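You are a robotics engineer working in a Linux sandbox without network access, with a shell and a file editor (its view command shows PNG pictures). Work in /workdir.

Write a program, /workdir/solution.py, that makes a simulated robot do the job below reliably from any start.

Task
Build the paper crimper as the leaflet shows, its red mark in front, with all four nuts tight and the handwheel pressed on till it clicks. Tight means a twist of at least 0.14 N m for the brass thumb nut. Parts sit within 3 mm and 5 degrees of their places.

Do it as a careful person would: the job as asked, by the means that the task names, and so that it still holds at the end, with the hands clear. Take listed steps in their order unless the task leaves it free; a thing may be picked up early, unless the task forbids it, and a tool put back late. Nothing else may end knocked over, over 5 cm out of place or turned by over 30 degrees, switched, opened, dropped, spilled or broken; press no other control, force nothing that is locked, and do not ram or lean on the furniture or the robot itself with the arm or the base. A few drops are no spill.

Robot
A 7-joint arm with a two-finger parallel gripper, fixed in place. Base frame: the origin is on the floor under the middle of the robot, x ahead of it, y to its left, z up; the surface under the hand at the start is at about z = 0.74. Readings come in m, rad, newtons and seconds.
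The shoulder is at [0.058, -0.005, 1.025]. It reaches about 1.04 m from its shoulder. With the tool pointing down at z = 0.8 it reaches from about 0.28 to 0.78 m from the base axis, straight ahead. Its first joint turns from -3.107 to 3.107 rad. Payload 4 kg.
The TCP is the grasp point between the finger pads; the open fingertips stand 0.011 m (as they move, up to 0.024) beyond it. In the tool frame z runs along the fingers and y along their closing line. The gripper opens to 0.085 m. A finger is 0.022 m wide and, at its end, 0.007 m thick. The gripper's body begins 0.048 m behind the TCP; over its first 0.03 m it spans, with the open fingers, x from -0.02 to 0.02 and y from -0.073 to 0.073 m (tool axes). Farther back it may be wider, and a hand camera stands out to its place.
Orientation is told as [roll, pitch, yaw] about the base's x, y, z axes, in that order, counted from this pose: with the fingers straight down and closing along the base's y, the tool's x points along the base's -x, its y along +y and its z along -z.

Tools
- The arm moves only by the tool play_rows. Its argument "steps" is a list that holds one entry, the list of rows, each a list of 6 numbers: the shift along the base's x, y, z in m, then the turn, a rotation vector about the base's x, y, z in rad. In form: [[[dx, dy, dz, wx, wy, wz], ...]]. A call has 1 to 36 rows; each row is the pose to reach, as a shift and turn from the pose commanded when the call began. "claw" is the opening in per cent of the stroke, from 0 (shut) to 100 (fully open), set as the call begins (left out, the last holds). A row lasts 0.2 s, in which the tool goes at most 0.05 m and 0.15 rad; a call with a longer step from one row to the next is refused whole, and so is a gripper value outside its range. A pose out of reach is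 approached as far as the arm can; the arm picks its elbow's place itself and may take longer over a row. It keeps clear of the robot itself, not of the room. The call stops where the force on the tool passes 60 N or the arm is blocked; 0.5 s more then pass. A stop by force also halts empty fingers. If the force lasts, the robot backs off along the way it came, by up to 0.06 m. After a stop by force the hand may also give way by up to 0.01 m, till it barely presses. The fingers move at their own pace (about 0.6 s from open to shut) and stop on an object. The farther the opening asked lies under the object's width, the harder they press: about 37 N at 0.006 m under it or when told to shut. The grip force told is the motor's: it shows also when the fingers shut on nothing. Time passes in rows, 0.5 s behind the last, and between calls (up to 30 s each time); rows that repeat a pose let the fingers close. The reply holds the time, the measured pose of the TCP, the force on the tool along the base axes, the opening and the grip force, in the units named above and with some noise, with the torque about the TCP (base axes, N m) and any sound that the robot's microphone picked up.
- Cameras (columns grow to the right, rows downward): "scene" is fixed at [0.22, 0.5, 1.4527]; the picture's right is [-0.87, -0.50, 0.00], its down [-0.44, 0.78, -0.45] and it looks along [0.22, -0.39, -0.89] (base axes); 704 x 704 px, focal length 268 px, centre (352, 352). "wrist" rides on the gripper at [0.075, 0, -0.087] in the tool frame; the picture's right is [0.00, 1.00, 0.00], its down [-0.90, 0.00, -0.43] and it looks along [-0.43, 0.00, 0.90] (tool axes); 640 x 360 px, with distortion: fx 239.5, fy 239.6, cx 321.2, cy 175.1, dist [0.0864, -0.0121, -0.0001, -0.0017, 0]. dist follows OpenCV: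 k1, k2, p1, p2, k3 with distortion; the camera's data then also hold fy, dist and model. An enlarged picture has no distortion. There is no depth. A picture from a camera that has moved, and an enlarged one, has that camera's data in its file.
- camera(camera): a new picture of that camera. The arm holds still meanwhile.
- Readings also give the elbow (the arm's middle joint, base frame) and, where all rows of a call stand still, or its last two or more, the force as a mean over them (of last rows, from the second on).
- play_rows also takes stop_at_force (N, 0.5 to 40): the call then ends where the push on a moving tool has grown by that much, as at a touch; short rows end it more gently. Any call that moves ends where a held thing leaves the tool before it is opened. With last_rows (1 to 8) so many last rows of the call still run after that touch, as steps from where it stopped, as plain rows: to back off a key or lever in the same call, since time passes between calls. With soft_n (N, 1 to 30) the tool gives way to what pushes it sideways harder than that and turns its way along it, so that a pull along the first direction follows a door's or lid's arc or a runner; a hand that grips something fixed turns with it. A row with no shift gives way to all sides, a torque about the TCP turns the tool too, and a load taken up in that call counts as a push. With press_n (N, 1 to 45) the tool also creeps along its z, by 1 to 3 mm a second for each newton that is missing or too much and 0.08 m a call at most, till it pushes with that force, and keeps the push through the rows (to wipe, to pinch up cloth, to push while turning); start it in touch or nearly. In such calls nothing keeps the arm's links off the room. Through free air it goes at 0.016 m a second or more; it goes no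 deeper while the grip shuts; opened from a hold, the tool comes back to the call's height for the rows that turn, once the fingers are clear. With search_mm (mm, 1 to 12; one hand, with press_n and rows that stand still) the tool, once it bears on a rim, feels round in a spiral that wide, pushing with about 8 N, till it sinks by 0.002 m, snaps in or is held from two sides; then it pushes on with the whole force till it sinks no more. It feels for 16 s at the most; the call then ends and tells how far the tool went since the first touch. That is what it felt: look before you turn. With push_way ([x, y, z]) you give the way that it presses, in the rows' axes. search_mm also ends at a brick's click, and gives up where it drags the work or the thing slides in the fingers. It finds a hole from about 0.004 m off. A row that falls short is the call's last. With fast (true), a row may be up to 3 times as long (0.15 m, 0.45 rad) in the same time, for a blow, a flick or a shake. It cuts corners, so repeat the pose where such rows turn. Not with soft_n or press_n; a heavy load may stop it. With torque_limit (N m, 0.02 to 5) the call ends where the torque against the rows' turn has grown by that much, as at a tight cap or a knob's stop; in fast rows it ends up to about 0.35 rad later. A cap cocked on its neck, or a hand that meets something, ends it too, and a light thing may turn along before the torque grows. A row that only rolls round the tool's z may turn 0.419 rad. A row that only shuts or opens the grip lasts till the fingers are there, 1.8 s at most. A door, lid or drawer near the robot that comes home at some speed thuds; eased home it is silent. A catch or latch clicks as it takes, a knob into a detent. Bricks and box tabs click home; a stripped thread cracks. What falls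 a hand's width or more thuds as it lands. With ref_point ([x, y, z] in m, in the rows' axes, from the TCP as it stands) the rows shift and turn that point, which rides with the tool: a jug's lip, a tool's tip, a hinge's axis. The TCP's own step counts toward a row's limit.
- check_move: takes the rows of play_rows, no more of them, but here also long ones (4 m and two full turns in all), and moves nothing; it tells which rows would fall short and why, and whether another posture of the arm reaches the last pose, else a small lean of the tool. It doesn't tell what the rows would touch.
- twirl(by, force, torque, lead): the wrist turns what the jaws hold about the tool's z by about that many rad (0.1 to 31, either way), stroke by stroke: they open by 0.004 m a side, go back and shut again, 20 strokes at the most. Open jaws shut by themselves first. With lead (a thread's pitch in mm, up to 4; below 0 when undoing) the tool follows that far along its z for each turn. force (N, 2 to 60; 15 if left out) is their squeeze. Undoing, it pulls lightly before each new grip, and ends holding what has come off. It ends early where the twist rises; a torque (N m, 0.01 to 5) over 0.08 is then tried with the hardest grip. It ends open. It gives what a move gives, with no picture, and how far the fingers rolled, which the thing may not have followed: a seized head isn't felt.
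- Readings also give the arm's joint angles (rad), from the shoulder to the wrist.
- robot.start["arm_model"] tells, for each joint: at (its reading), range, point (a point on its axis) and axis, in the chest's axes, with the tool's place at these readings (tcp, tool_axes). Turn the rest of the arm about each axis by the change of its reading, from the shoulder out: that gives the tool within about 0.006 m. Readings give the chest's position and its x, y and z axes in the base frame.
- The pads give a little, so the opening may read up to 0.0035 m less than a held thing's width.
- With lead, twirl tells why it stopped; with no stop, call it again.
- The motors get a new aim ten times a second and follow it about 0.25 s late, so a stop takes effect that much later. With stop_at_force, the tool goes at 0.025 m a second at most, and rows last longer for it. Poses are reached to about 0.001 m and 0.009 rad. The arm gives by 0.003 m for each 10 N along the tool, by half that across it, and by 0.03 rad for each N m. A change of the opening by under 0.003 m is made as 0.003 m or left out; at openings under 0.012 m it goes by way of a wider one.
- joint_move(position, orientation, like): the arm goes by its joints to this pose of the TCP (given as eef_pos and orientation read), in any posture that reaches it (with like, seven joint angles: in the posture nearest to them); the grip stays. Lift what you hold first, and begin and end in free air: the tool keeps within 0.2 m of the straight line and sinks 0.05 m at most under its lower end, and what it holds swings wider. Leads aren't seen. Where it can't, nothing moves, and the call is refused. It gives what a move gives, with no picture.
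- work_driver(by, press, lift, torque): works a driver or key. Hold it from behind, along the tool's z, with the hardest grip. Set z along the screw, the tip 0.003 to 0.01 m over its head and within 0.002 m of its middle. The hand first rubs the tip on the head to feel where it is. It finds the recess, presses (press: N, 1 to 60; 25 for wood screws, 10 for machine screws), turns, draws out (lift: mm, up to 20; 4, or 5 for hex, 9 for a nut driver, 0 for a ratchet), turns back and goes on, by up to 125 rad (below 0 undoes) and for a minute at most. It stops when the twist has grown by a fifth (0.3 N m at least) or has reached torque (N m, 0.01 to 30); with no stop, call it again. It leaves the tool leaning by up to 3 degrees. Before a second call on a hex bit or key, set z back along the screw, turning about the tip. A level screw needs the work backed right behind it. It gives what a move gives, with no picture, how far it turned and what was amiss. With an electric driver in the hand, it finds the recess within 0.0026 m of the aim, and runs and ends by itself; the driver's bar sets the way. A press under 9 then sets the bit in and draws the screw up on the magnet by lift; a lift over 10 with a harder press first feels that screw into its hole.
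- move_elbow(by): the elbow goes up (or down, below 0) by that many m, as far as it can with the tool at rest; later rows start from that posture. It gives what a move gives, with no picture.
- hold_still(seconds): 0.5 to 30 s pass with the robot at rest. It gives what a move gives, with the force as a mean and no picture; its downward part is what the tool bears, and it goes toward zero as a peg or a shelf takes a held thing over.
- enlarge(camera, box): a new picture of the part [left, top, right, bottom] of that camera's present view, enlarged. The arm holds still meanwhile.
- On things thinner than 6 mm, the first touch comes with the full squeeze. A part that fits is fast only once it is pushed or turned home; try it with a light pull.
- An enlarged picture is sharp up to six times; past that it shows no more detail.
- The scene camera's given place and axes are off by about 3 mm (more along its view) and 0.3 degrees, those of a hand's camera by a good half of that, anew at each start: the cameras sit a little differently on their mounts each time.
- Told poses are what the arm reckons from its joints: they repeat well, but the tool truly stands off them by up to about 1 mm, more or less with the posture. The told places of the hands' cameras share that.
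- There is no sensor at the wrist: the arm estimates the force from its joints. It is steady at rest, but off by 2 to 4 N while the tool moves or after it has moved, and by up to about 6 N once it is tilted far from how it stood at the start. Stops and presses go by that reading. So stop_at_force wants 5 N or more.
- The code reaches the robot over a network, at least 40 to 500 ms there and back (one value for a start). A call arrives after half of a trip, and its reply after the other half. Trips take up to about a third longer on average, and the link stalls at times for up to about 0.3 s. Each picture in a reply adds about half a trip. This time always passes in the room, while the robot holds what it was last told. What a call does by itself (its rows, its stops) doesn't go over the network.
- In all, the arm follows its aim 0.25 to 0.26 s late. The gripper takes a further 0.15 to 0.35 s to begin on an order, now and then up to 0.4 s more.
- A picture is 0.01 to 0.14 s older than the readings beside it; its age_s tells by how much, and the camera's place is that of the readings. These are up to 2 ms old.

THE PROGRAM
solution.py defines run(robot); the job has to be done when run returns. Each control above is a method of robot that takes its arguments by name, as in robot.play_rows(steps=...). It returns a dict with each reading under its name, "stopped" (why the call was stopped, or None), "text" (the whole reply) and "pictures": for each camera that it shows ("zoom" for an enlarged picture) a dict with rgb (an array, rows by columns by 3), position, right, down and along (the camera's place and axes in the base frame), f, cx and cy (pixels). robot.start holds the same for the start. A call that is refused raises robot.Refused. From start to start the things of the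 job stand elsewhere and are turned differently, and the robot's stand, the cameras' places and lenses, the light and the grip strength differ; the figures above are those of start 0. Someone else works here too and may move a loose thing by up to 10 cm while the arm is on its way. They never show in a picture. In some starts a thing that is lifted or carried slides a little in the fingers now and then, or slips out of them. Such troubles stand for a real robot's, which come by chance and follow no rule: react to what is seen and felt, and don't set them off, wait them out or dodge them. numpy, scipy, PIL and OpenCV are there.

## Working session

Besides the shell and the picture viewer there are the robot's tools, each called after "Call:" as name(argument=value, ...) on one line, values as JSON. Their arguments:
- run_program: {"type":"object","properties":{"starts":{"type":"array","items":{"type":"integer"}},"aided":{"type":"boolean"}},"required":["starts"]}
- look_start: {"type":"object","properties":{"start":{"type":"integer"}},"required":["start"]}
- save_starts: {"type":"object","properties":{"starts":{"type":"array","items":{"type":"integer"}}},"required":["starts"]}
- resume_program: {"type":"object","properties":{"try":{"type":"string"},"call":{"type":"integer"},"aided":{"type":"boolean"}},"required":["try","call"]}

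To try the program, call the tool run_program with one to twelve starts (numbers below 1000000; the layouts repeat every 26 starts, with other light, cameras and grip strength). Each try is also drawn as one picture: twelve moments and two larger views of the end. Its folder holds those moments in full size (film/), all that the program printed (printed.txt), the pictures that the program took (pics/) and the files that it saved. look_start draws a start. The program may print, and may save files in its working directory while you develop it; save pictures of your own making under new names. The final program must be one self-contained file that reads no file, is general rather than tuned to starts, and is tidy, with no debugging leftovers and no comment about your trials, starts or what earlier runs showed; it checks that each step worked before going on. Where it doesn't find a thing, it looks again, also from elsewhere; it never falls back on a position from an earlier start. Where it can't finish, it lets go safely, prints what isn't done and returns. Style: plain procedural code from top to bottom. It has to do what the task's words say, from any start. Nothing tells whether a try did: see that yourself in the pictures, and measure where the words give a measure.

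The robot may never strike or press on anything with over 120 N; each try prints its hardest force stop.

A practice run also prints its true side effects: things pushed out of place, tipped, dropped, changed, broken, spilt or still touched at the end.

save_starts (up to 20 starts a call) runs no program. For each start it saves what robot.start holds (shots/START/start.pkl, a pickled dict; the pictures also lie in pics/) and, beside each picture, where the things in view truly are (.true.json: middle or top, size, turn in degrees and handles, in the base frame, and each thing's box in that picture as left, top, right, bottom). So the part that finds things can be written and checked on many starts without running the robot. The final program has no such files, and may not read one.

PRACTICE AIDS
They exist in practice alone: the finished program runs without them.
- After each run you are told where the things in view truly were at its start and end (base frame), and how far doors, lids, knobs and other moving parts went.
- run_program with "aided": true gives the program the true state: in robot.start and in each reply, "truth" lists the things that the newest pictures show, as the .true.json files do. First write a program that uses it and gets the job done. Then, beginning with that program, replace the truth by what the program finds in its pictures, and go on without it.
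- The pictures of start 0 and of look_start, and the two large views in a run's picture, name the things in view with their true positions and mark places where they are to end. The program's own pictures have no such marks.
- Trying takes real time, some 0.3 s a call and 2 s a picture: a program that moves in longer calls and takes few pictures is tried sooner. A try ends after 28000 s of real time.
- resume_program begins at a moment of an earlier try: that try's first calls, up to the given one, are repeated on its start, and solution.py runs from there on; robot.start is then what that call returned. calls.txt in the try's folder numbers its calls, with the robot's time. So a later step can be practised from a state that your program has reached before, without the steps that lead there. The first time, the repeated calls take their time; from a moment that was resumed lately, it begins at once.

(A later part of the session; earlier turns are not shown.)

```bash
cd /workdir && cat src/e_look.py
```

```text
# ---------------------------------------------------------------- looking

ABOVE_FINGERS = [138, 0, 502, 205]
SURE = 0.45
STATIONS = [[(0, 135), (260, 135), (260, -60), (0, -60), (-260, -60), (-260, 135)],
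            [(-380, 220), (-380, 30), (-130, 40), (130, 40), (380, 30), (330, 220)]]
PAD_CORNERS = [((11, 0, -5), (11, 0, -37.5)), ((11, 6.6, -5), (11, 6.6, -37.5)), ((-11, 0, -5), (-11, 0, -37.5)),
               ((11, 0, -37.5), (11, 6.6, -37.5)), ((11, 0, -37.5), (-11, 0, -37.5)), ((6, 0, 0), (-6, 0, 0))]
PAD = dict(edges=np.vstack([line(a, b, X, -Y, spacing=1.5) for a, b in PAD_CORNERS]), solids=[])


def crimper(cell):
    """The base and the parts that are on it so far."""
    built = [dict(kind=step["kind"], pose=cell["base"] @ step["pose"]) for step in cell["built"]]
    return [dict(kind="base", pose=cell["base"])] + built


def solids_in(things):
    return [solid for thing in things for solid in solids_of(thing["kind"], thing["pose"])]


def wrist_view(cell, frame):
    picture = cell["robot"].enlarge(camera="wrist", box=frame)["pictures"]["zoom"]
    cell["tool"] = camera_pose(picture) @ inverse(cell["mount"])
    fingers = [solid for pose in finger_poses(cell["width"]) for solid in placed(FINGER, cell["tool"] @ pose)]
    return dict(make_view(picture, cell["correction"], fingers), cast=cell["cast"], tool=cell["tool"])


def view_of(cell, points, margin):
    """An enlarged wrist picture of the points and a margin round them."""
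    pixels, depth = project(dict(cell["lens"], camera=cell["tool"] @ cell["mount"]), points)
    margin = margin * cell["lens"]["f"] / np.median(depth)
    low, high = np.clip([pixels.min(axis=0) - margin, pixels.max(axis=0) + margin], 0, (640, 360))
    size = np.array([16, 9]) * np.clip(((high - low) / (16, 9)).max(), 6.7, 36)
    corner = np.clip((low + high - size) / 2, 0, (640, 360) - size)
    return wrist_view(cell, [int(v) for v in np.r_[corner, corner + size]])


def viewpoint(cell, target, distance, facing, ray=(0, -0.29, 1)):
    """A pose from which the wrist camera sees the target along its ray, as steeply as it can."""
    aim = cell["mount"] @ shift(distance * unit(np.array(ray)))
    for lean in (10, 20, 30, 40):
        tool = tool_at((0, 0, 0), facing, -np.radians(lean) * Y)
        tool = shift(target - (tool @ aim)[:3, 3]) @ tool
        if strain(cell, tool) < 8:
            break
    return within_reach(cell, tool)


def best_sighting(view, kind, ground, extent, pitch, slack, reaches):
    found = [(SAME, 0)]
    for _, guess in sightings(view, kind, SAME, 180, ground, extent, pitch, 3):
        pose, match = fit([view], SHAPES[kind], guess, slack, reaches=reaches)
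        found.append((pose, match * colour_match(view, kind, pose)))
    return max(found, key=lambda pair: pair[1])


def find_mat(cell, picture):
    """Finds the mat and the base roughly in the scene picture; tells whether both showed."""
    view = make_view(picture)
    view["cast"] = colour_cast(view["image"], "cream")
    reaches = (12, 8, 6, 4, 3, 2, 2)
    mat, match = best_sighting(view, "mat", shift(TABLE_HEIGHT * Z), (1200, 1200), 8, (20, 20, 2, 0.2, 0.2, 5), reaches)
    if match < 0.2:
        return False
    cell["mat"] = mat @ turn(Z, 0 if mat[:2, 1] @ mat[:2, 3] > 0 else 180) @ shift(MAT[2] / 2 * Z)
    cell["base"], match = best_sighting(view, "base", cell["mat"], MAT[:2] / 2 + 80, 3, (8, 8, 2, 0.2, 0.2, 5), reaches[2:])
    cell["leaflet"] = find_leaflet(view, cell["mat"])
    return match > 0.2


def find_leaflet(view, mat):
    """The place behind the mat at which the leaflet's outline shows best."""
    field = cv2.GaussianBlur(np.dstack(edge_field(view["image"], 0.5, 0.02)), (0, 0), 1.0)
    edges = SHAPES["leaflet"]["edges"]
    spots = np.array(list(itertools.product(range(-160, 200, 6), range(172, 330, 5), [-MAT[2]])))
    found = []
    for angle in range(-16, 17, 2):
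        points = apply(mat, apply(turn(Z, angle), edges[:, :3]) + spots[:, None])
        pixels = project(view, points)[0]
        along = project(view, points + edges[:, 3:6] @ (mat @ turn(Z, angle))[:3, :3].T)[0] - pixels
        double = 2 * np.arctan2(along[..., 1], along[..., 0])
        score = (sample(field, pixels) * np.dstack([np.cos(double), np.sin(double)])).sum(2).mean(1)
        found.append((score.max(), mat @ shift(spots[score.argmax()]) @ turn(Z, angle)))
    return max(found, key=lambda pair: pair[0])[1]


def solve_mount(cell, base_views, finger_view):
    """Corrects the wrist camera's place and the base's pose together; tells how well the base matches."""
    base, correction = cell["base"], SAME
    prior = np.diag(np.r_[20, 20, 10, np.radians([0.1, 0.1, 10]), 1.5, 1.5, 3, np.radians([0.3, 0.3, 0.3])] ** -2.0)
    level = shift(base[:3, 3]) @ turn(Z, heading(base[:, 0]))
    for reach in (6, 6, 4) + REACHES + REACHES[-2:]:
        matrix, pull, weights = prior.copy(), prior @ np.r_[step_between(base, level), step_between(correction, SAME)], []
        sights = [(view, SHAPES["base"], base, 1) for view in base_views]
        sights += [(finger_view, PAD, finger_view["tool"] @ pose, 0) for pose in finger_poses(cell["width"])]
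        for view, shape, pose, is_base in sights:
            view.update(camera=view["told"] @ correction, screens=view["screens"] if is_base else [])
            near = reach if is_base else reach / 2
            points, ways, gaps, weight = match_edges(view, shape, pose, near)
            told = view["told"][:3, :3]
            rows = np.c_[is_base * ways, is_base * np.cross(points - base[:3, 3], ways),
                         -ways @ told, -np.cross(points - view["camera"][:3, 3], ways) @ told]
            trust = weight / edge_noise(view, pose, max(near, 1)) ** 2
            matrix += rows.T @ (rows * trust[:, None])
            pull += rows.T @ (trust * gaps)
            weights.append(weight)
        step = np.linalg.solve(matrix, pull)
        base, correction = nudged(base, step[:6]), nudged(correction, step[6:])
    cell.update(base=shift(base[:3, 3]) @ turn(Z, heading(base[:, 0])), correction=correction)
    return np.concatenate(weights[:len(base_views)]).mean()


def with_mark_in_front(views, base):
    """The base's pose, turned round if the red mark shows on its other side."""
    mark = np.array([[(x, -70, 0) for x in range(-25, 26, 5)]])

    def redness(pose):
        return sum(likeness(sample(view["image"], project(view, apply(pose, mark))[0]), view["cast"], "red").sum()
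                   for view in views)

    return max((base, base @ turn(Z, 180)), key=redness)


def calibrate(cell, views, finger_view):
    slack = (8, 8, 5, 0.1, 0.1, 2)
    guesses = likely_poses(views[1], SHAPES["base"], cell["base"], slack, 30, turns=12)
    rough, _ = max((fit(views, SHAPES["base"], guess, slack, reaches=(6, 4, 3, 2, 1.5, 1.5)) for guess in guesses),
                   key=lambda pair: pair[1])
    cell["base"] = with_mark_in_front(views, rough)
    match = solve_mount(cell, views, finger_view)
    rise = cell["base"][2, 3] - PLATE[2] - cell["mat"][2, 3]
    cell["mat"] = shift(rise * Z) @ shift(cell["mat"][:3, 3]) @ turn(Z, heading(cell["mat"][:, 0]))
    cell["leaflet"] = shift(rise * Z) @ cell["leaflet"]
    spots = np.array([[(x, y, 0) for x in range(-340, 341, 20) for y in range(-140, 141, 20)]])
    spots = apply(cell["mat"], spots[:, distances(apply(cell["mat"], spots[0]), solids_of("base", cell["base"])) > 20])
    colours = [sample(view["image"], pixels)[inside(view, pixels)] for view in views for pixels in [project(view, spots)[0]]]
    cell["cast"] = colour_cast(np.vstack(colours), "mat")
    return match > 0.45


def floor_under(cell, points):
    """The height of the plate, the mat or the table, whichever lies under each point."""
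    height = np.full(np.shape(points)[:-1], cell["mat"][2, 3] - MAT[2])
    for frame, size in ((cell["mat"], MAT), (cell["base"], PLATE)):
        height = np.where((np.abs(apply(inverse(frame), points)[..., :2]) < size[:2] / 2).all(axis=-1), frame[2, 3], height)
    return height


def levelled(kind, pose):
    """The pose tipped into the nearest way in which the thing can lie on a level surface."""
    up = pose[2, :3]
    ups = [sign * axis for axis in (X, Y, Z) for sign in (-1, 1)]
    if "round" in SHAPES[kind]:
        ups = [Z, -Z, unit(up * (1, 1, 0))]
    nearest = pose[:3, :3] @ max(ups, key=lambda axis: axis @ up)
    return nudged(pose, np.r_[0, 0, 0, unit(np.cross(nearest, Z)) * np.radians(angle_between(nearest, Z))])


def unspun(kind, pose):
    """A round thing that lies is spun about its axis till its x points down."""
    if "round" in SHAPES[kind] and abs(pose[2, 2]) < 0.9:
        return pose @ turn(Z, heading(-pose[2, :2]))
    return pose


def locate(cell, view, kind, guess, screens):
    """The thing as it shows at about the guess; lying level, unless a tilt matches clearly better."""
    shape = SHAPES[kind]
    free, _ = fit([view], shape, guess, (4, 4, 3, 10, 10, 8), screens=screens, reaches=REACHES[2:])
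    level = shift(shape.get("perch", 0) * Z) @ resting(kind, levelled(kind, free), floor_under(cell, free[:3, 3]))
    ray = free[:3, 3] - view["camera"][:3, 3]
    level[:2, 3] += ray[:2] * (level[2, 3] - free[2, 3]) / ray[2]
    level, _ = fit([view], shape, level, (3, 3, 0.03, 0.01, 0.01, 5), screens=screens, reaches=REACHES[2:])
    on_an_edge = np.ptp(floor_under(cell, corners_of(solids_of(kind, free)))) > 0
    things = [dict(kind=kind, pose=unspun(kind, pose), score=evidence(view, kind, pose, screens)) for pose in (level, free)]
    return things[0] if things[0]["score"] > things[1]["score"] - (0.03 if on_an_edge else 0.12) else things[1]


def overlap(a, b):
    """Whether two things seen would take up the same room."""
    if np.linalg.norm(a["pose"][:3, 3] - b["pose"][:3, 3]) > 230:
        return False
    for one, other in ((a, b), (b, a)):
        core = 0.7 * SHAPES[one["kind"]]["edges"][::3, :3] * np.array([[[0.0]], [[0.5]], [[1.0]]])
        if distances(apply(one["pose"], core.reshape(-1, 3)), solids_of(other["kind"], other["pose"])).min() < 0:
            return True
    return False


def identify(cell, view, kind, guess, span, screens, enough):
    """The thing as it shows within the span round the guess, with the evidence for it as its score."""
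    shape = SHAPES[kind]
    best = locate(cell, view, kind, guess, screens)
    if best["score"] < enough or "ends differ" in shape:
        slack, axes = ((0, 0, 0, 0, 0, 6), SAME) if "round" in shape else ((0, 0, 0, 20, 8, 4), guess)
        for pose, handicap in [(guess, 0), (guess @ OVERTURNED, 0.03)][:1 + ("ends differ" in shape)]:
            for start in likely_poses(view, shape, pose, slack, span, axes, screens, 12 if "round" in shape else 50):
                thing = locate(cell, view, kind, start, screens)
                best = thing if thing["score"] - handicap > best["score"] else best
    return best


def things_in(cell, views, wanted):
    """The loose things that the views show best, at most the wanted number of each kind."""
    taken, things = crimper(cell), []
    screens = solids_in(taken)
    for kind, count in wanted.items():
        found = []
        for rest, period in SHAPES[kind]["rests"]:
            guesses = [(score, guess, view) for view in views for score, guess in
                       sightings(view, kind, rest, period, cell["mat"], MAT[:2] / 2 + 170, SHAPES[kind]["pitch"])]
            for _, guess, view in sorted(guesses, key=lambda entry: -entry[0])[:4 * count + 4]:
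                sure = [thing for thing in found if thing["score"] > SURE]
                if any(overlap(dict(kind=kind, pose=guess), other) for other in taken + things + sure):
                    continue
                if len(sure) < count and colour_match(view, kind, guess, screens) > 0.3:
                    thing = identify(cell, view, kind, guess, 20 if "roller" in kind else 10, screens, 0.65)
                    pixels = project(view, apply(thing["pose"], SHAPES[kind]["edges"][:, :3]))[0]
                    thing["score"] *= inside(view, pixels).mean()
                    rivals = [other for other in found if overlap(thing, other)]
                    if (thing["score"] > max([0.3] + [rival["score"] for rival in rivals])
                            and not any(overlap(thing, other) for other in taken + things)):
                        found = [other for other in found if not overlap(thing, other)] + [thing]
            if sum(thing["score"] > SURE for thing in found) >= count:
                break
        things += sorted(found, key=lambda thing: -thing["score"])[:count]
    return things


def get_bearings(cell):
    """Finds the mat, the leaflet and the base, and the wrist camera's true place on the hand."""
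    for sweep in (0, -60, 110):
        if sweep:
            move(cell, turn(Z, sweep) @ cell["tool"])
        if not find_mat(cell, cell["robot"].camera(camera="scene")["pictures"]["scene"]):
            continue
        middle, side, views = cell["base"][:3, 3], np.copysign(1, cell["last_joint"]), []
        for angle, distance in ((80, 285), (0, 250), (-80, 285)):
            travel(cell, viewpoint(cell, middle, distance, heading(middle) + side * angle), STROKE)
            views.append(wrist_view(cell, ABOVE_FINGERS))
        travel(cell, viewpoint(cell, middle, 270, heading(middle), (0, 0.2, 1)), 40)
        pads = np.vstack([apply(cell["tool"] @ pose, FINGER[0][0]) for pose in finger_poses(cell["width"])])
        if calibrate(cell, views, view_of(cell, pads, 4)):
            return
    raise Trouble("the base was not found")


def holders_of(thing):
    """The cradles of a roller or the chocks of the wheel, as they stand at the start."""
    if "roller" in thing["kind"]:
        boxes = [box((0, -13, z - 6), (17, 13, z + 6)) for z in (-73, 73)]
    elif thing["kind"] == "handwheel":
        boxes = [box((13, y - 5, -9), (25, y + 5, 9)) for y in (-25, 25)]
    else:
        boxes = []
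    return placed(boxes, thing["pose"])


def survey(cell):
    """Looks all over the mat and round it, and from further off too while a part is missing."""
    wanted = {kind: count - sum(step["kind"] == kind for step in cell["built"]) for kind, count in KIT.items()}
    wanted = {kind: count for kind, count in wanted.items() if count}
    views = []
    for stations in STATIONS:
        for x, y in stations:
            travel(cell, viewpoint(cell, apply(cell["mat"], (x, y, 0)), 350, heading(cell["mat"][:, 1])), STROKE)
            views.append(wrist_view(cell, ABOVE_FINGERS))
        mat, match = fit(views, SHAPES["mat"], cell["mat"] @ shift(-MAT[2] / 2 * Z), (6, 6, 0.01, 0.001, 0.001, 1),
                         reaches=(10, 8, 6, 4, 3, 2, 1.5, 1))
        if match > 0.3:
            cell["mat"] = mat @ shift(MAT[2] / 2 * Z)
        cell["loose"] = things_in(cell, views, wanted)
        if sum(thing["score"] > 0.35 for thing in cell["loose"]) == sum(wanted.values()):
            break
    if cell["holders"] is None:
        cell["holders"] = [solid for thing in cell["loose"] for solid in holders_of(thing)]
```

```bash
cd /workdir && cat src/f_plan.py dev/spy.py dev/e4.py dev/dv.py dev/build.py; cat /tmp/t10.py
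```

```text
# ---------------------------------------------------------------- the leaflet's steps
# entry: how far before its place a part first meets the crimper. way: how it goes on from there.
# anchor: the earlier part that it goes onto, if that is not the base.

def step_for(name, kind, pose, entry, **more):
    return dict(dict(name=name, kind=kind, pose=pose, entry=entry, way=-Z, anchor=None, steepest=62), **more)


SIDES = {"left": -1, "right": 1}
ENDS = {"front": -1, "rear": 1}
FRONT_TABLE = step_for("front feed table", "feed table", shift(0, -44, 20.5), PIN_TOP)
GOLD_ROLLER = step_for("gold roller", "gold roller", shift(0, 0, 58.5) @ ON_END, 21)
STEPS = [
    *(step_for(f"lower {side} block", "bearing block", shift(75 * x, 0, 16) @ turn(Z, 90), 86) for side, x in SIDES.items()),
    step_for("silver roller", "silver roller", shift(0, 0, 26.5) @ ON_END, 21),
    FRONT_TABLE,
    step_for("rear feed table", "feed table", shift(0, 44, 20.5), PIN_TOP),
    *(step_for(f"upper {side} block", "bearing block", shift(75 * x, 0, 48) @ turn(Z, 90), 54) for side, x in SIDES.items()),
    GOLD_ROLLER,
    *(step_for(f"{side} cap", "bearing cap", shift(75 * x, 0, 68) @ turn(Z, 90), 22) for side, x in SIDES.items()),
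    *(step_for(f"{end} {side} nut", "thumb nut", shift(75 * x, 24 * y, 77.5), 14, steepest=1)
      for side, x in SIDES.items() for end, y in ENDS.items()),
    step_for("handwheel", "handwheel", shift(105, 0, 58.5) @ ON_END, 14, way=-X, anchor=GOLD_ROLLER),
    *(step_for(f"{side} peg", "guide peg", shift(42 * x, -44, 48), 12, anchor=FRONT_TABLE) for side, x in SIDES.items()),
]


# ---------------------------------------------------------------- choosing a grasp
# A hold: the turns about the part's z from closing along its y, the width, half the size of what
# the pads touch, the points aimed at, how far the fingertips go past them, and a cost.

ALL_ROUND = range(0, 360, 15)
MIDDLE = [(0, 0, 0)]
HOLDS = {
    "bearing block": [((0, 180), 16, (35, 16), MIDDLE, (0, -5), 0),
                      ((90, 270), 70, (8, 16), [(0, 0, 0), (0, 0, 8)], (5, 2, -1), 1.5)],
    "bearing cap": [((90, 270), 70, (8, 4), MIDDLE, (2.5, 1), 0),
                    ((0, 180), 16, (35, 4), [(0, 0, 0), (-27, 0, 0), (27, 0, 0)], (2.5, 1), 1.5)],
    "feed table": [((0, 180), 40, (58, 20.5), MIDDLE, (-6, -11, -13.5), 0)],
    "silver roller": [(ALL_ROUND, 31, (0, 66), MIDDLE, (8, 5), 0)],
    "gold roller": [(ALL_ROUND, 31, (0, 66), MIDDLE, (8, 5), 0)],
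    "thumb nut": [(ALL_ROUND, 22, (0, 5.5), MIDDLE, (2.5, 0), 0)],
    "handwheel": [(ALL_ROUND, 50, (0, 7), MIDDLE, (8, 5, 2), 0)],
    "guide peg": [(ALL_ROUND, 14, (0, 7), [(0, 0, 0), (0, 0, 3)], (4.5, 2, 0), 0)],
}


@functools.lru_cache
def grasps(kind):
    """Every way to hold a part: the tool's pose in the part's frame, the width, and a cost."""
    found = []
    for angles, width, (x, z), aims, pasts, cost in HOLDS[kind]:
        face = np.array(list(itertools.product(np.linspace(-x, x, 15), [0], np.linspace(-z, z, 15))))
        spins = [turn(Z, angle) for angle in angles]
        for aim, past, lean in itertools.product(aims, pasts, range(0, 360, 5)):
            tool = shift(aim) @ turn(Y, lean) @ OVERTURNED @ shift((past - fingertip(width)) * Z)
            touched = apply(inverse(tool), face)
            bite = min(16, fingertip(width) - touched[np.abs(touched[:, 0]) < 10, 2].min())
            if bite > 3.5:
                found += [dict(grasp=spin @ tool, width=width, cost=cost + 12 / bite) for spin in spins]
    return found


def alike_poses(kind, pose):
    """The poses in which the part would look the same."""
    spins = [turn(Z, angle) for angle in (ALL_ROUND if "round" in SHAPES[kind] else (0, 180))]
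    flips = [SAME] if kind == "bearing block" or "ends differ" in SHAPES[kind] else [SAME, OVERTURNED]
    return [pose @ flip @ spin for flip in flips for spin in spins]


def obstacles(cell, but=None):
    leaflet = [(corners, planes - (0, 0, 0, 10)) for corners, planes in solids_of("leaflet", cell["leaflet"])]
    return solids_in(crimper(cell) + [thing for thing in cell["loose"] if thing is not but]) + cell["holders"] + leaflet


def room_cost(cell, tool, width, gaps, solids, least):
    """What it costs the hand to be at the pose, with the best of the gaps beside the part; and that gap."""
    reached = within_reach(cell, tool)
    lean = angle_between(reached[:3, 2], tool[:3, 2])
    cost = strain(cell, reached) + 2 * lean if lean <= 3 else np.inf
    if cost == np.inf:
        return np.inf, None
    shut = apply(reached, hand_points(width))
    options = [(np.inf, None)]
    for gap in gaps:
        points = np.vstack([shut, apply(reached, hand_points(min(STROKE, width + gap)))])
        low = points[points[:, 2] < cell["base"][2, 3] + 2]
        if (low[:, 2] - floor_under(cell, low) < 1).any():
            continue
        points = np.vstack([points, points[points[:, 2] < cell["base"][2, 3] + STUD_TOP] + 12 * Z])
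        room = distances(points, solids, 10.0).min()
        if room > least:
            options.append((cost + 6 / (room + 1 - least) + 6 / gap, gap))
        if room == 10:
            break
    return min(options, key=lambda option: option[0])


def near(solids, point):
    return [solid for solid in solids if distances(point[None], [solid], 250.0)[0] < 250]


def tilt_cost(tools, steepest):
    tilt = np.degrees(np.arccos(np.clip(-tools[..., 2, 2], -1, 1)))
    return np.where(tilt <= steepest, (tilt / 22) ** 2 + tilt / 30, np.inf)


def best_goal(cell, option, goals, steepest, solids, known):
    """Of the goals the one to which a part so held is best brought: the cost, the goal, the gap to let go."""
    best = np.inf, None, None
    tools = np.array(goals) @ option["grasp"]
    for goal, tool, cost in zip(goals, tools, tilt_cost(tools, steepest)):
        if cost < best[0]:
            key = (tool.round(2) + 0.0).tobytes()
            if key not in known:
                known[key] = room_cost(cell, tool, option["width"], (8, 4), solids, 0.2)
            if cost + known[key][0] < best[0]:
                best = cost + known[key][0], goal, known[key][1]
    return best


def plan_for(cell, thing, goals, steepest, limit=40):
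    """The best way to take the thing to one of the goals, or None if all cost more than the limit."""
    solids = obstacles(cell, thing)
    here, there = near(solids, thing["pose"][:3, 3]), near(solids, goals[0][:3, 3])
    options = grasps(thing["kind"])
    tools = np.array([option["grasp"] for option in options])
    least_after = np.min([tilt_cost(goal @ tools, steepest) for goal in goals], axis=0)
    before = tilt_cost(thing["pose"] @ tools, 62) + [option["cost"] for option in options]
    best, known = None, {}
    for i in np.argsort(before + least_after):
        if before[i] + least_after[i] + 2 >= limit:
            break
        after, goal, release = best_goal(cell, options[i], goals, steepest, there, known)
        if before[i] + after + 1 < limit:
            cost, gap = room_cost(cell, thing["pose"] @ tools[i], options[i]["width"], (14, 7), here, 1.0)
            if before[i] + after + cost < limit:
                limit = before[i] + after + cost
                best = dict(options[i], thing=thing, cost=limit, goal=goal, gap=gap, release=release)
    return best


def free_spot(cell, kind, but=None):
    """Poses for a part set down in its usual way where the mat is clear and handy."""
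    spots = apply(cell["mat"], list(itertools.product(range(-290, 291, 10), range(-90, 91, 10), [6])))
    room = distances(spots, obstacles(cell, but), 120.0)
    spot = spots[np.argmax(room - 0.2 * np.abs(np.linalg.norm(spots[:, :2], axis=1) - 520))]
    rest = resting(kind, shift(spot) @ SHAPES[kind]["rests"][0][0], cell["mat"][2, 3])
    flips = alike_poses(kind, SAME)[::len(ALL_ROUND) if "round" in SHAPES[kind] else 2]
    return [shift(spot) @ turn(Z, angle) @ shift(-spot) @ rest @ flip for angle in range(0, 360, 30) for flip in flips]


def choose_plan(cell, step, things):
    """How to get one of the things to the step's place: at once, or by first setting it down nearby."""
    seats = alike_poses(step["kind"], cell["base"] @ step["pose"])
    best = None
    for thing in things:
        best = plan_for(cell, thing, seats, step["steepest"], best["cost"] if best else 40) or best
    if best:
        best["direct"] = True
    if step["kind"] != "guide peg" and (not best or best["cost"] > 24):
        for thing in things:
            limit = best["cost"] - 10 * best["direct"] if best else 40
            plan = plan_for(cell, thing, free_spot(cell, step["kind"], thing), 62, limit)
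            best = dict(plan, direct=False) if plan else best
    return best


# ================= development only =================
import builtins as _b, pickle as _pk, time as _t, traceback as _tb
_log = open("log.txt", "w")
_T0 = _t.time()
def log(*a):
    _b.print(f"[{_t.time()-_T0:6.0f}]", *a, file=_log, flush=True)
def print(*a):
    log("PRINT", *a); _b.print(*a)
np.set_printoptions(precision=2, suppress=True, linewidth=200)
def ps(P): return f"{P[:3,3].round(2)} rpy {Rotation.from_matrix(P[:3,:3]).as_euler('xyz',degrees=True).round(1)}"
_STD = ('clock','eef_pos','orientation','ft_force','moment','gripper_width','grasp_force','joint angles','elbow','chest position','chest axes',"joints allow a turn about the tool's z of")
class Spy:
    def __init__(self, robot):
        self._r = robot; self.start = robot.start; self.Refused = robot.Refused; self.n = 0
    def __getattr__(self, name):
        def call(**kw):
            self.n += 1
            short = {k: (f"{len(v[0])} rows to {(np.array(v[0][-1])*[1000,1000,1000,57.3,57.3,57.3]).round(1)}" if k == 'steps' else v) for k, v in kw.items()}
            try:
                r = getattr(self._r, name)(**kw)
            except self.Refused as e:
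                log(f"#{self.n}", name, short, "REFUSED", e); raise
            if 'eef_pos' in r:
                extra = [l for l in r['text'].split('\n') if l.split(':')[0] not in _STD]
                log(f"#{self.n}", name, short, f"-> t={r['clock']} p={(1000*np.array(r['eef_pos'])).round(1)} o={np.degrees(r['orientation']).round(1)} F={r['ft_force']} M={r['moment']} w={1000*r['gripper_width']:.1f} g={r['grasp_force']} q={r['joint angles']}", r['stopped'] or '', extra or '')
            else:
                log(f"#{self.n}", name, short, [(k, p['rgb'].shape, p['f']) for k, p in r.get('pictures', {}).items()])
            self.last = r
            return r
        return call
def run(robot):
    robot=Spy(robot)
    model=robot.start['arm_model']
    cell=dict(robot=robot,held=None,built=[],loose=[],correction=SAME,cast=np.zeros(2),shoulder=1000*(np.add(model['point'][1],robot.start['chest position'])))
    take_in(cell,robot.start)
    w=robot.start['pictures']['wrist']
    cell['mount']=inverse(cell['tool'])@camera_pose(w); cell['lens']=dict(f=w['f'],centre=np.array([w['cx'],w['cy']]))
    find_mat(cell,robot.start['pictures']['scene'])
    data=[]
    def keep(tag): data.append(dict(tag=tag,pic=robot.last['pictures']['zoom'],tool=cell['tool'],w=cell['width']))
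    try:
        out=heading(cell['base'][:3,3])
        sign=1 if cell['last_joint']>0 else -1
        for a in (80,-80,0):
            travel(cell,viewpoint(cell,cell['base'][:3,3],250,out+sign*a))
            wrist_view(cell,ABOVE_FINGERS); keep('base')
        travel(cell,tool_at(apply(cell['base'],(0,0,125))+45*unit(cell['base'][:3,3]*(1,1,0)),out),opening=40)
        view_of(cell,np.vstack([apply(cell['tool']@p,FINGER[0][0]) for p in finger_poses(cell['width'])]),4); keep('finger')
        if robot.start['eef_pos'][0]>0.47 and robot.start['eef_pos'][1]>0: wrist_view(cell,[280,50,360,300])
        for x,y in [(-290,100),(-290,-100),(0,-100),(290,-100),(290,100),(0,100)]:
            travel(cell,viewpoint(cell,apply(cell['mat'],(x,y,0)),330,heading(cell['mat'][:,1])),opening=85)
            wrist_view(cell,ABOVE_FINGERS); keep('survey')
    finally:
        _pk.dump(dict(data=data,cell={k:v for k,v in cell.items() if k!='robot'}),open('data.pkl','wb'))
import sys,glob,pickle,json,time; sys.path.insert(0,'/workdir/dev')
from mont import mont
for _f in sorted(glob.glob('/workdir/src/*.py')): exec(compile(open(_f).read(),_f,'exec'))
np.set_printoptions(precision=2,suppress=True,linewidth=170)
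def canvas(view,gain=1.15): return np.clip(view['image'][:,:,::-1]*gain,0,255).astype(np.uint8).copy()
def draw(view,shape,pose,im=None,screens=(),label=None):
    if im is None: im=canvas(view)
    pts,n,gap,w=match_edges(view,shape,pose,0.35,screens)
    for u,ww in zip(project(view,pts)[0],w):
        cv2.circle(im,(int(u[0]*16),int(u[1]*16)),12,(0,255,0) if ww>0.3 else (0,0,255),-1,cv2.LINE_AA,4)
    if label: cv2.putText(im,label,tuple(int(x) for x in project(view,pose[:3,3])[0]),0,.4,(0,255,255),1)
    return im
def ps(P): return f"{P[:3,3].round(1)} rpy {Rotation.from_matrix(P[:3,:3]).as_euler('xyz',degrees=True).round(1)}"
def load(run):
    d=pickle.load(open(f'/workdir/runs/{run}/data.pkl','rb')); cell=d['cell']; views={}
    for e in d['data']:
        fingers=[s for p in finger_poses(e['w']) for s in placed(FINGER,e['tool']@p)]
        views.setdefault(e['tag'],[]).append(dict(make_view(e['pic'],SAME,fingers),tool=e['tool'],w=e['w']))
    return cell,views
def truth(s):
    out=[]
    for f in glob.glob(f'/workdir/shots/{s}/pics/*.true.json'):
        for t in json.load(open(f))['things']:
            if not any(t['name']==o['name'] and t['centre']==o['centre'] for o in out): out.append(t)
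    return out
import sys,glob
s=''.join(open(f).read() for f in sorted(glob.glob('/workdir/src/*.py')))
for f in sys.argv[1:]: s+=open('/workdir/dev/'+f).read()
compile(s,'solution.py','exec')
open('/workdir/solution.py','w').write(s); print(len(s.split('\n')),'lines')
exec(open('dev/dv.py').read())
for s in map(int,sys.argv[1:]):
    cell=pickle.load(open(f'/tmp/cell{s}.pkl','rb'))
    cell['holders']=[so for t in cell['loose'] for so in holders_of(t)]
    for t in cell['loose']:
        if t['kind'] in('thumb nut','guide peg') and abs(t['pose'][2,2])>.9: t['pose']=resting(t['kind'],shift(t['pose'][:3,3]),floor_under(cell,t['pose'][:3,3]))
    out=[]
    for step in STEPS:
        for k in range(2):
            t0=time.time()
            p=choose_plan(cell,step,[t for t in cell['loose'] if t['kind']==step['kind']])
            if p is None: out.append(f"\n  {step['name']}: NONE ({time.time()-t0:.0f}s)\n"); break
            a=p['thing']['pose']@p['grasp']; b=p['goal']@p['grasp']
            d=f"{step['name']}: c{p['cost']:.0f} w{p['width']} gap{p['gap']}/{p['release']} tilt {angle_between(a[:3,2],-Z):.0f}/{angle_between(b[:3,2],-Z):.0f} wind {stance(cell,a)[2]:.0f}/{stance(cell,b)[2]:.0f} tip {apply(inverse(cell['base'])@b,fingertip(p['width'])*Z)[2]:.0f} {'' if p['direct'] else 'SETDOWN'} ({time.time()-t0:.0f}s)"
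            if len(sys.argv)==2 or p['cost']>11 or not p['direct'] or time.time()-t0>4: out.append(d)
            if p['direct']: cell['loose']=[t for t in cell['loose'] if t is not p['thing']]; break
            p['thing']['pose']=unspun(step['kind'],p['goal'])
        cell['built'].append(step)
    print('START',s,'\n   '.join(['']+out))
```

```bash
cd /workdir && ls runs start0/pics shots | head -80; ls /tmp/*.pkl; python3 /tmp/t10.py 0
```

```text
runs:
002_start0
003_start0
004_start0
005_start0
006_start0
007_start0
007_start1
007_start10
007_start11
007_start2
007_start3
007_start4
007_start5
007_start6
007_start7
007_start8
007_start9

shots:
0
1
10
11
12
2
3
4
5
6
7
8
9

start0/pics:
000_scene.json
000_scene.png
000_wrist.json
000_wrist.png
/tmp/cell0.pkl
/tmp/cell1.pkl
/tmp/cell11.pkl
/tmp/cell2.pkl
/tmp/cell3.pkl
/tmp/cell4.pkl
/tmp/cell5.pkl
/tmp/cell6.pkl
/tmp/cell7.pkl
/tmp/cell8.pkl
/tmp/cell9.pkl
/tmp/eye.pkl
/tmp/prep0.pkl
/tmp/prep1.pkl
/tmp/prep11.pkl
/tmp/prep2.pkl
/tmp/prep3.pkl
/tmp/prep4.pkl
/tmp/prep5.pkl
/tmp/prep6.pkl
/tmp/prep7.pkl
/tmp/prep8.pkl
/tmp/prep9.pkl
START 0 
   lower left block: c3 w16 gap14/8 tilt 0/0 wind -17/25 tip 16  (1s)
   lower right block: c3 w16 gap14/8 tilt 0/0 wind -25/11 tip 16  (0s)
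   silver roller: c5 w31 gap14/8 tilt 6/0 wind -82/-72 tip 18  (1s)
   front feed table: c7 w40 gap14/4 tilt 0/0 wind 0/-73 tip 34  (3s)
   rear feed table: c7 w40 gap14/4 tilt 0/0 wind 73/-70 tip 34  (2s)
   upper left block: c3 w16 gap14/8 tilt 0/0 wind 29/25 tip 48  (0s)
   upper right block: c4 w16 gap14/8 tilt 0/0 wind -82/11 tip 48  (0s)
   gold roller: c5 w31 gap14/8 tilt 8/0 wind 99/-72 tip 50  (1s)
   left cap: c6 w70 gap14/8 tilt 0/0 wind -85/-65 tip 67  (7s)
   right cap: c10 w16 gap14/8 tilt 7/15 wind 34/14 tip 67  (2s)
   front left nut: c5 w22 gap14/8 tilt 0/0 wind 2/-6 tip 75  (5s)
   rear left nut: c5 w22 gap14/8 tilt 0/0 wind 6/11 tip 75  (4s)
   front right nut: c5 w22 gap14/8 tilt 0/0 wind -12/-5 tip 75  (2s)
   rear right nut: c5 w22 gap14/8 tilt 0/0 wind -1/-4 tip 75  (1s)
   handwheel: c6 w50 gap14/8 tilt 1/0 wind -58/98 tip 51  (3s)
   left peg: c5 w14 gap14/8 tilt 0/0 wind -7/51 tip 46  (26s)
   right peg: c4 w14 gap14/8 tilt 0/0 wind 29/-32 tip 46  (10s)
```

View /workdir/start0/pics/000_scene.png

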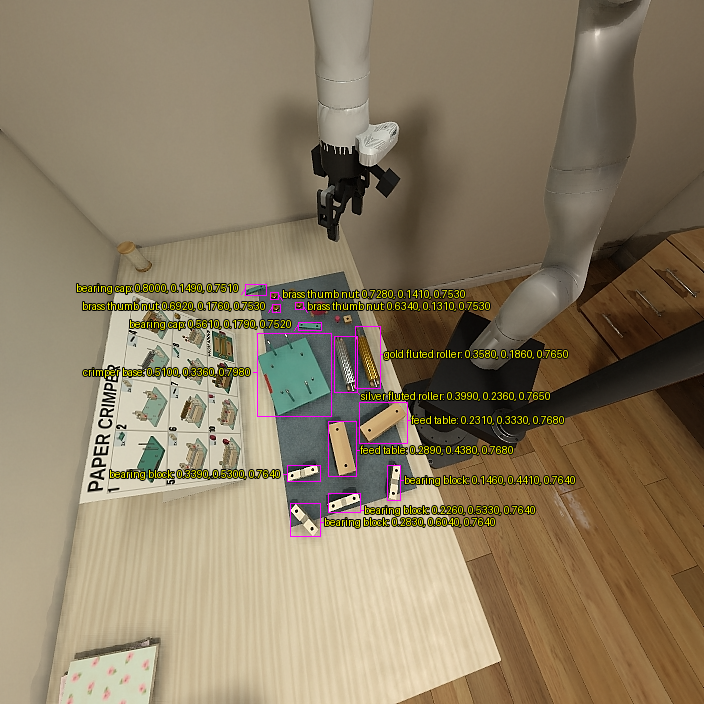

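View /workdir/start0/pics/000_wrist.png

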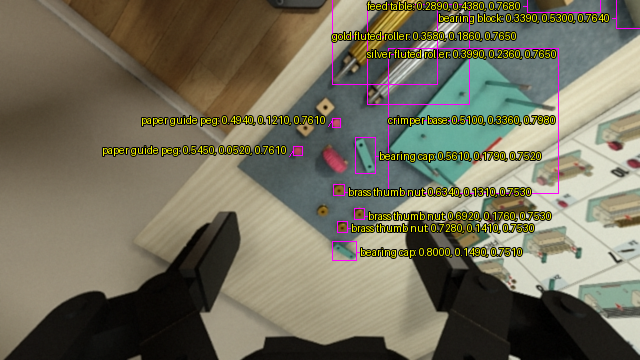

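```bash
cd /workdir && ls runs/002_start0 runs/002_start0/pics runs/003_start0/pics | head -70; ls *.png /tmp/*.png 2>/dev/null | head -80
```

```text
runs/002_start0:
calls.txt
film
film.png
pics
printed.txt
solution.py

runs/002_start0/pics:
000_scene.json
000_scene.png
000_wrist.json
000_wrist.png
001_zoom.json
001_zoom.png
002_zoom.json
002_zoom.png
003_zoom.json
003_zoom.png
004_zoom.json
004_zoom.png
005_zoom.json
005_zoom.png
006_zoom.json
006_zoom.png
007_zoom.json
007_zoom.png
008_zoom.json
008_zoom.png
009_zoom.json
009_zoom.png
010_zoom.json
010_zoom.png
011_zoom.json
011_zoom.png
012_zoom.json
012_zoom.png

runs/003_start0/pics:
000_scene.json
000_scene.png
000_wrist.json
000_wrist.png
001_zoom.json
001_zoom.png
003_zoom.json
003_zoom.png
004_wrist.json
004_wrist.png
007_zoom.json
007_zoom.png
008_zoom.json
008_zoom.png
013_zoom.json
013_zoom.png
018_zoom.json
018_zoom.png
022_zoom.json
022_zoom.png
027_zoom.json
027_zoom.png
032_zoom.json
032_zoom.png
037_zoom.json
037_zoom.png
041_zoom.json
041_zoom.png
/tmp/a.png
/tmp/b.png
/tmp/leaf.png
/tmp/leafA.png
/tmp/leafB.png
/tmp/leafC.png
/tmp/leafD.png
/tmp/m0.png
/tmp/m1.png
/tmp/m2.png
/tmp/s0.png
/tmp/s1.png
/tmp/s11.png
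/tmp/s2.png
/tmp/s3.png
/tmp/s4.png
/tmp/s5.png
/tmp/s6.png
/tmp/s7.png
/tmp/s8.png
/tmp/s9.png
```

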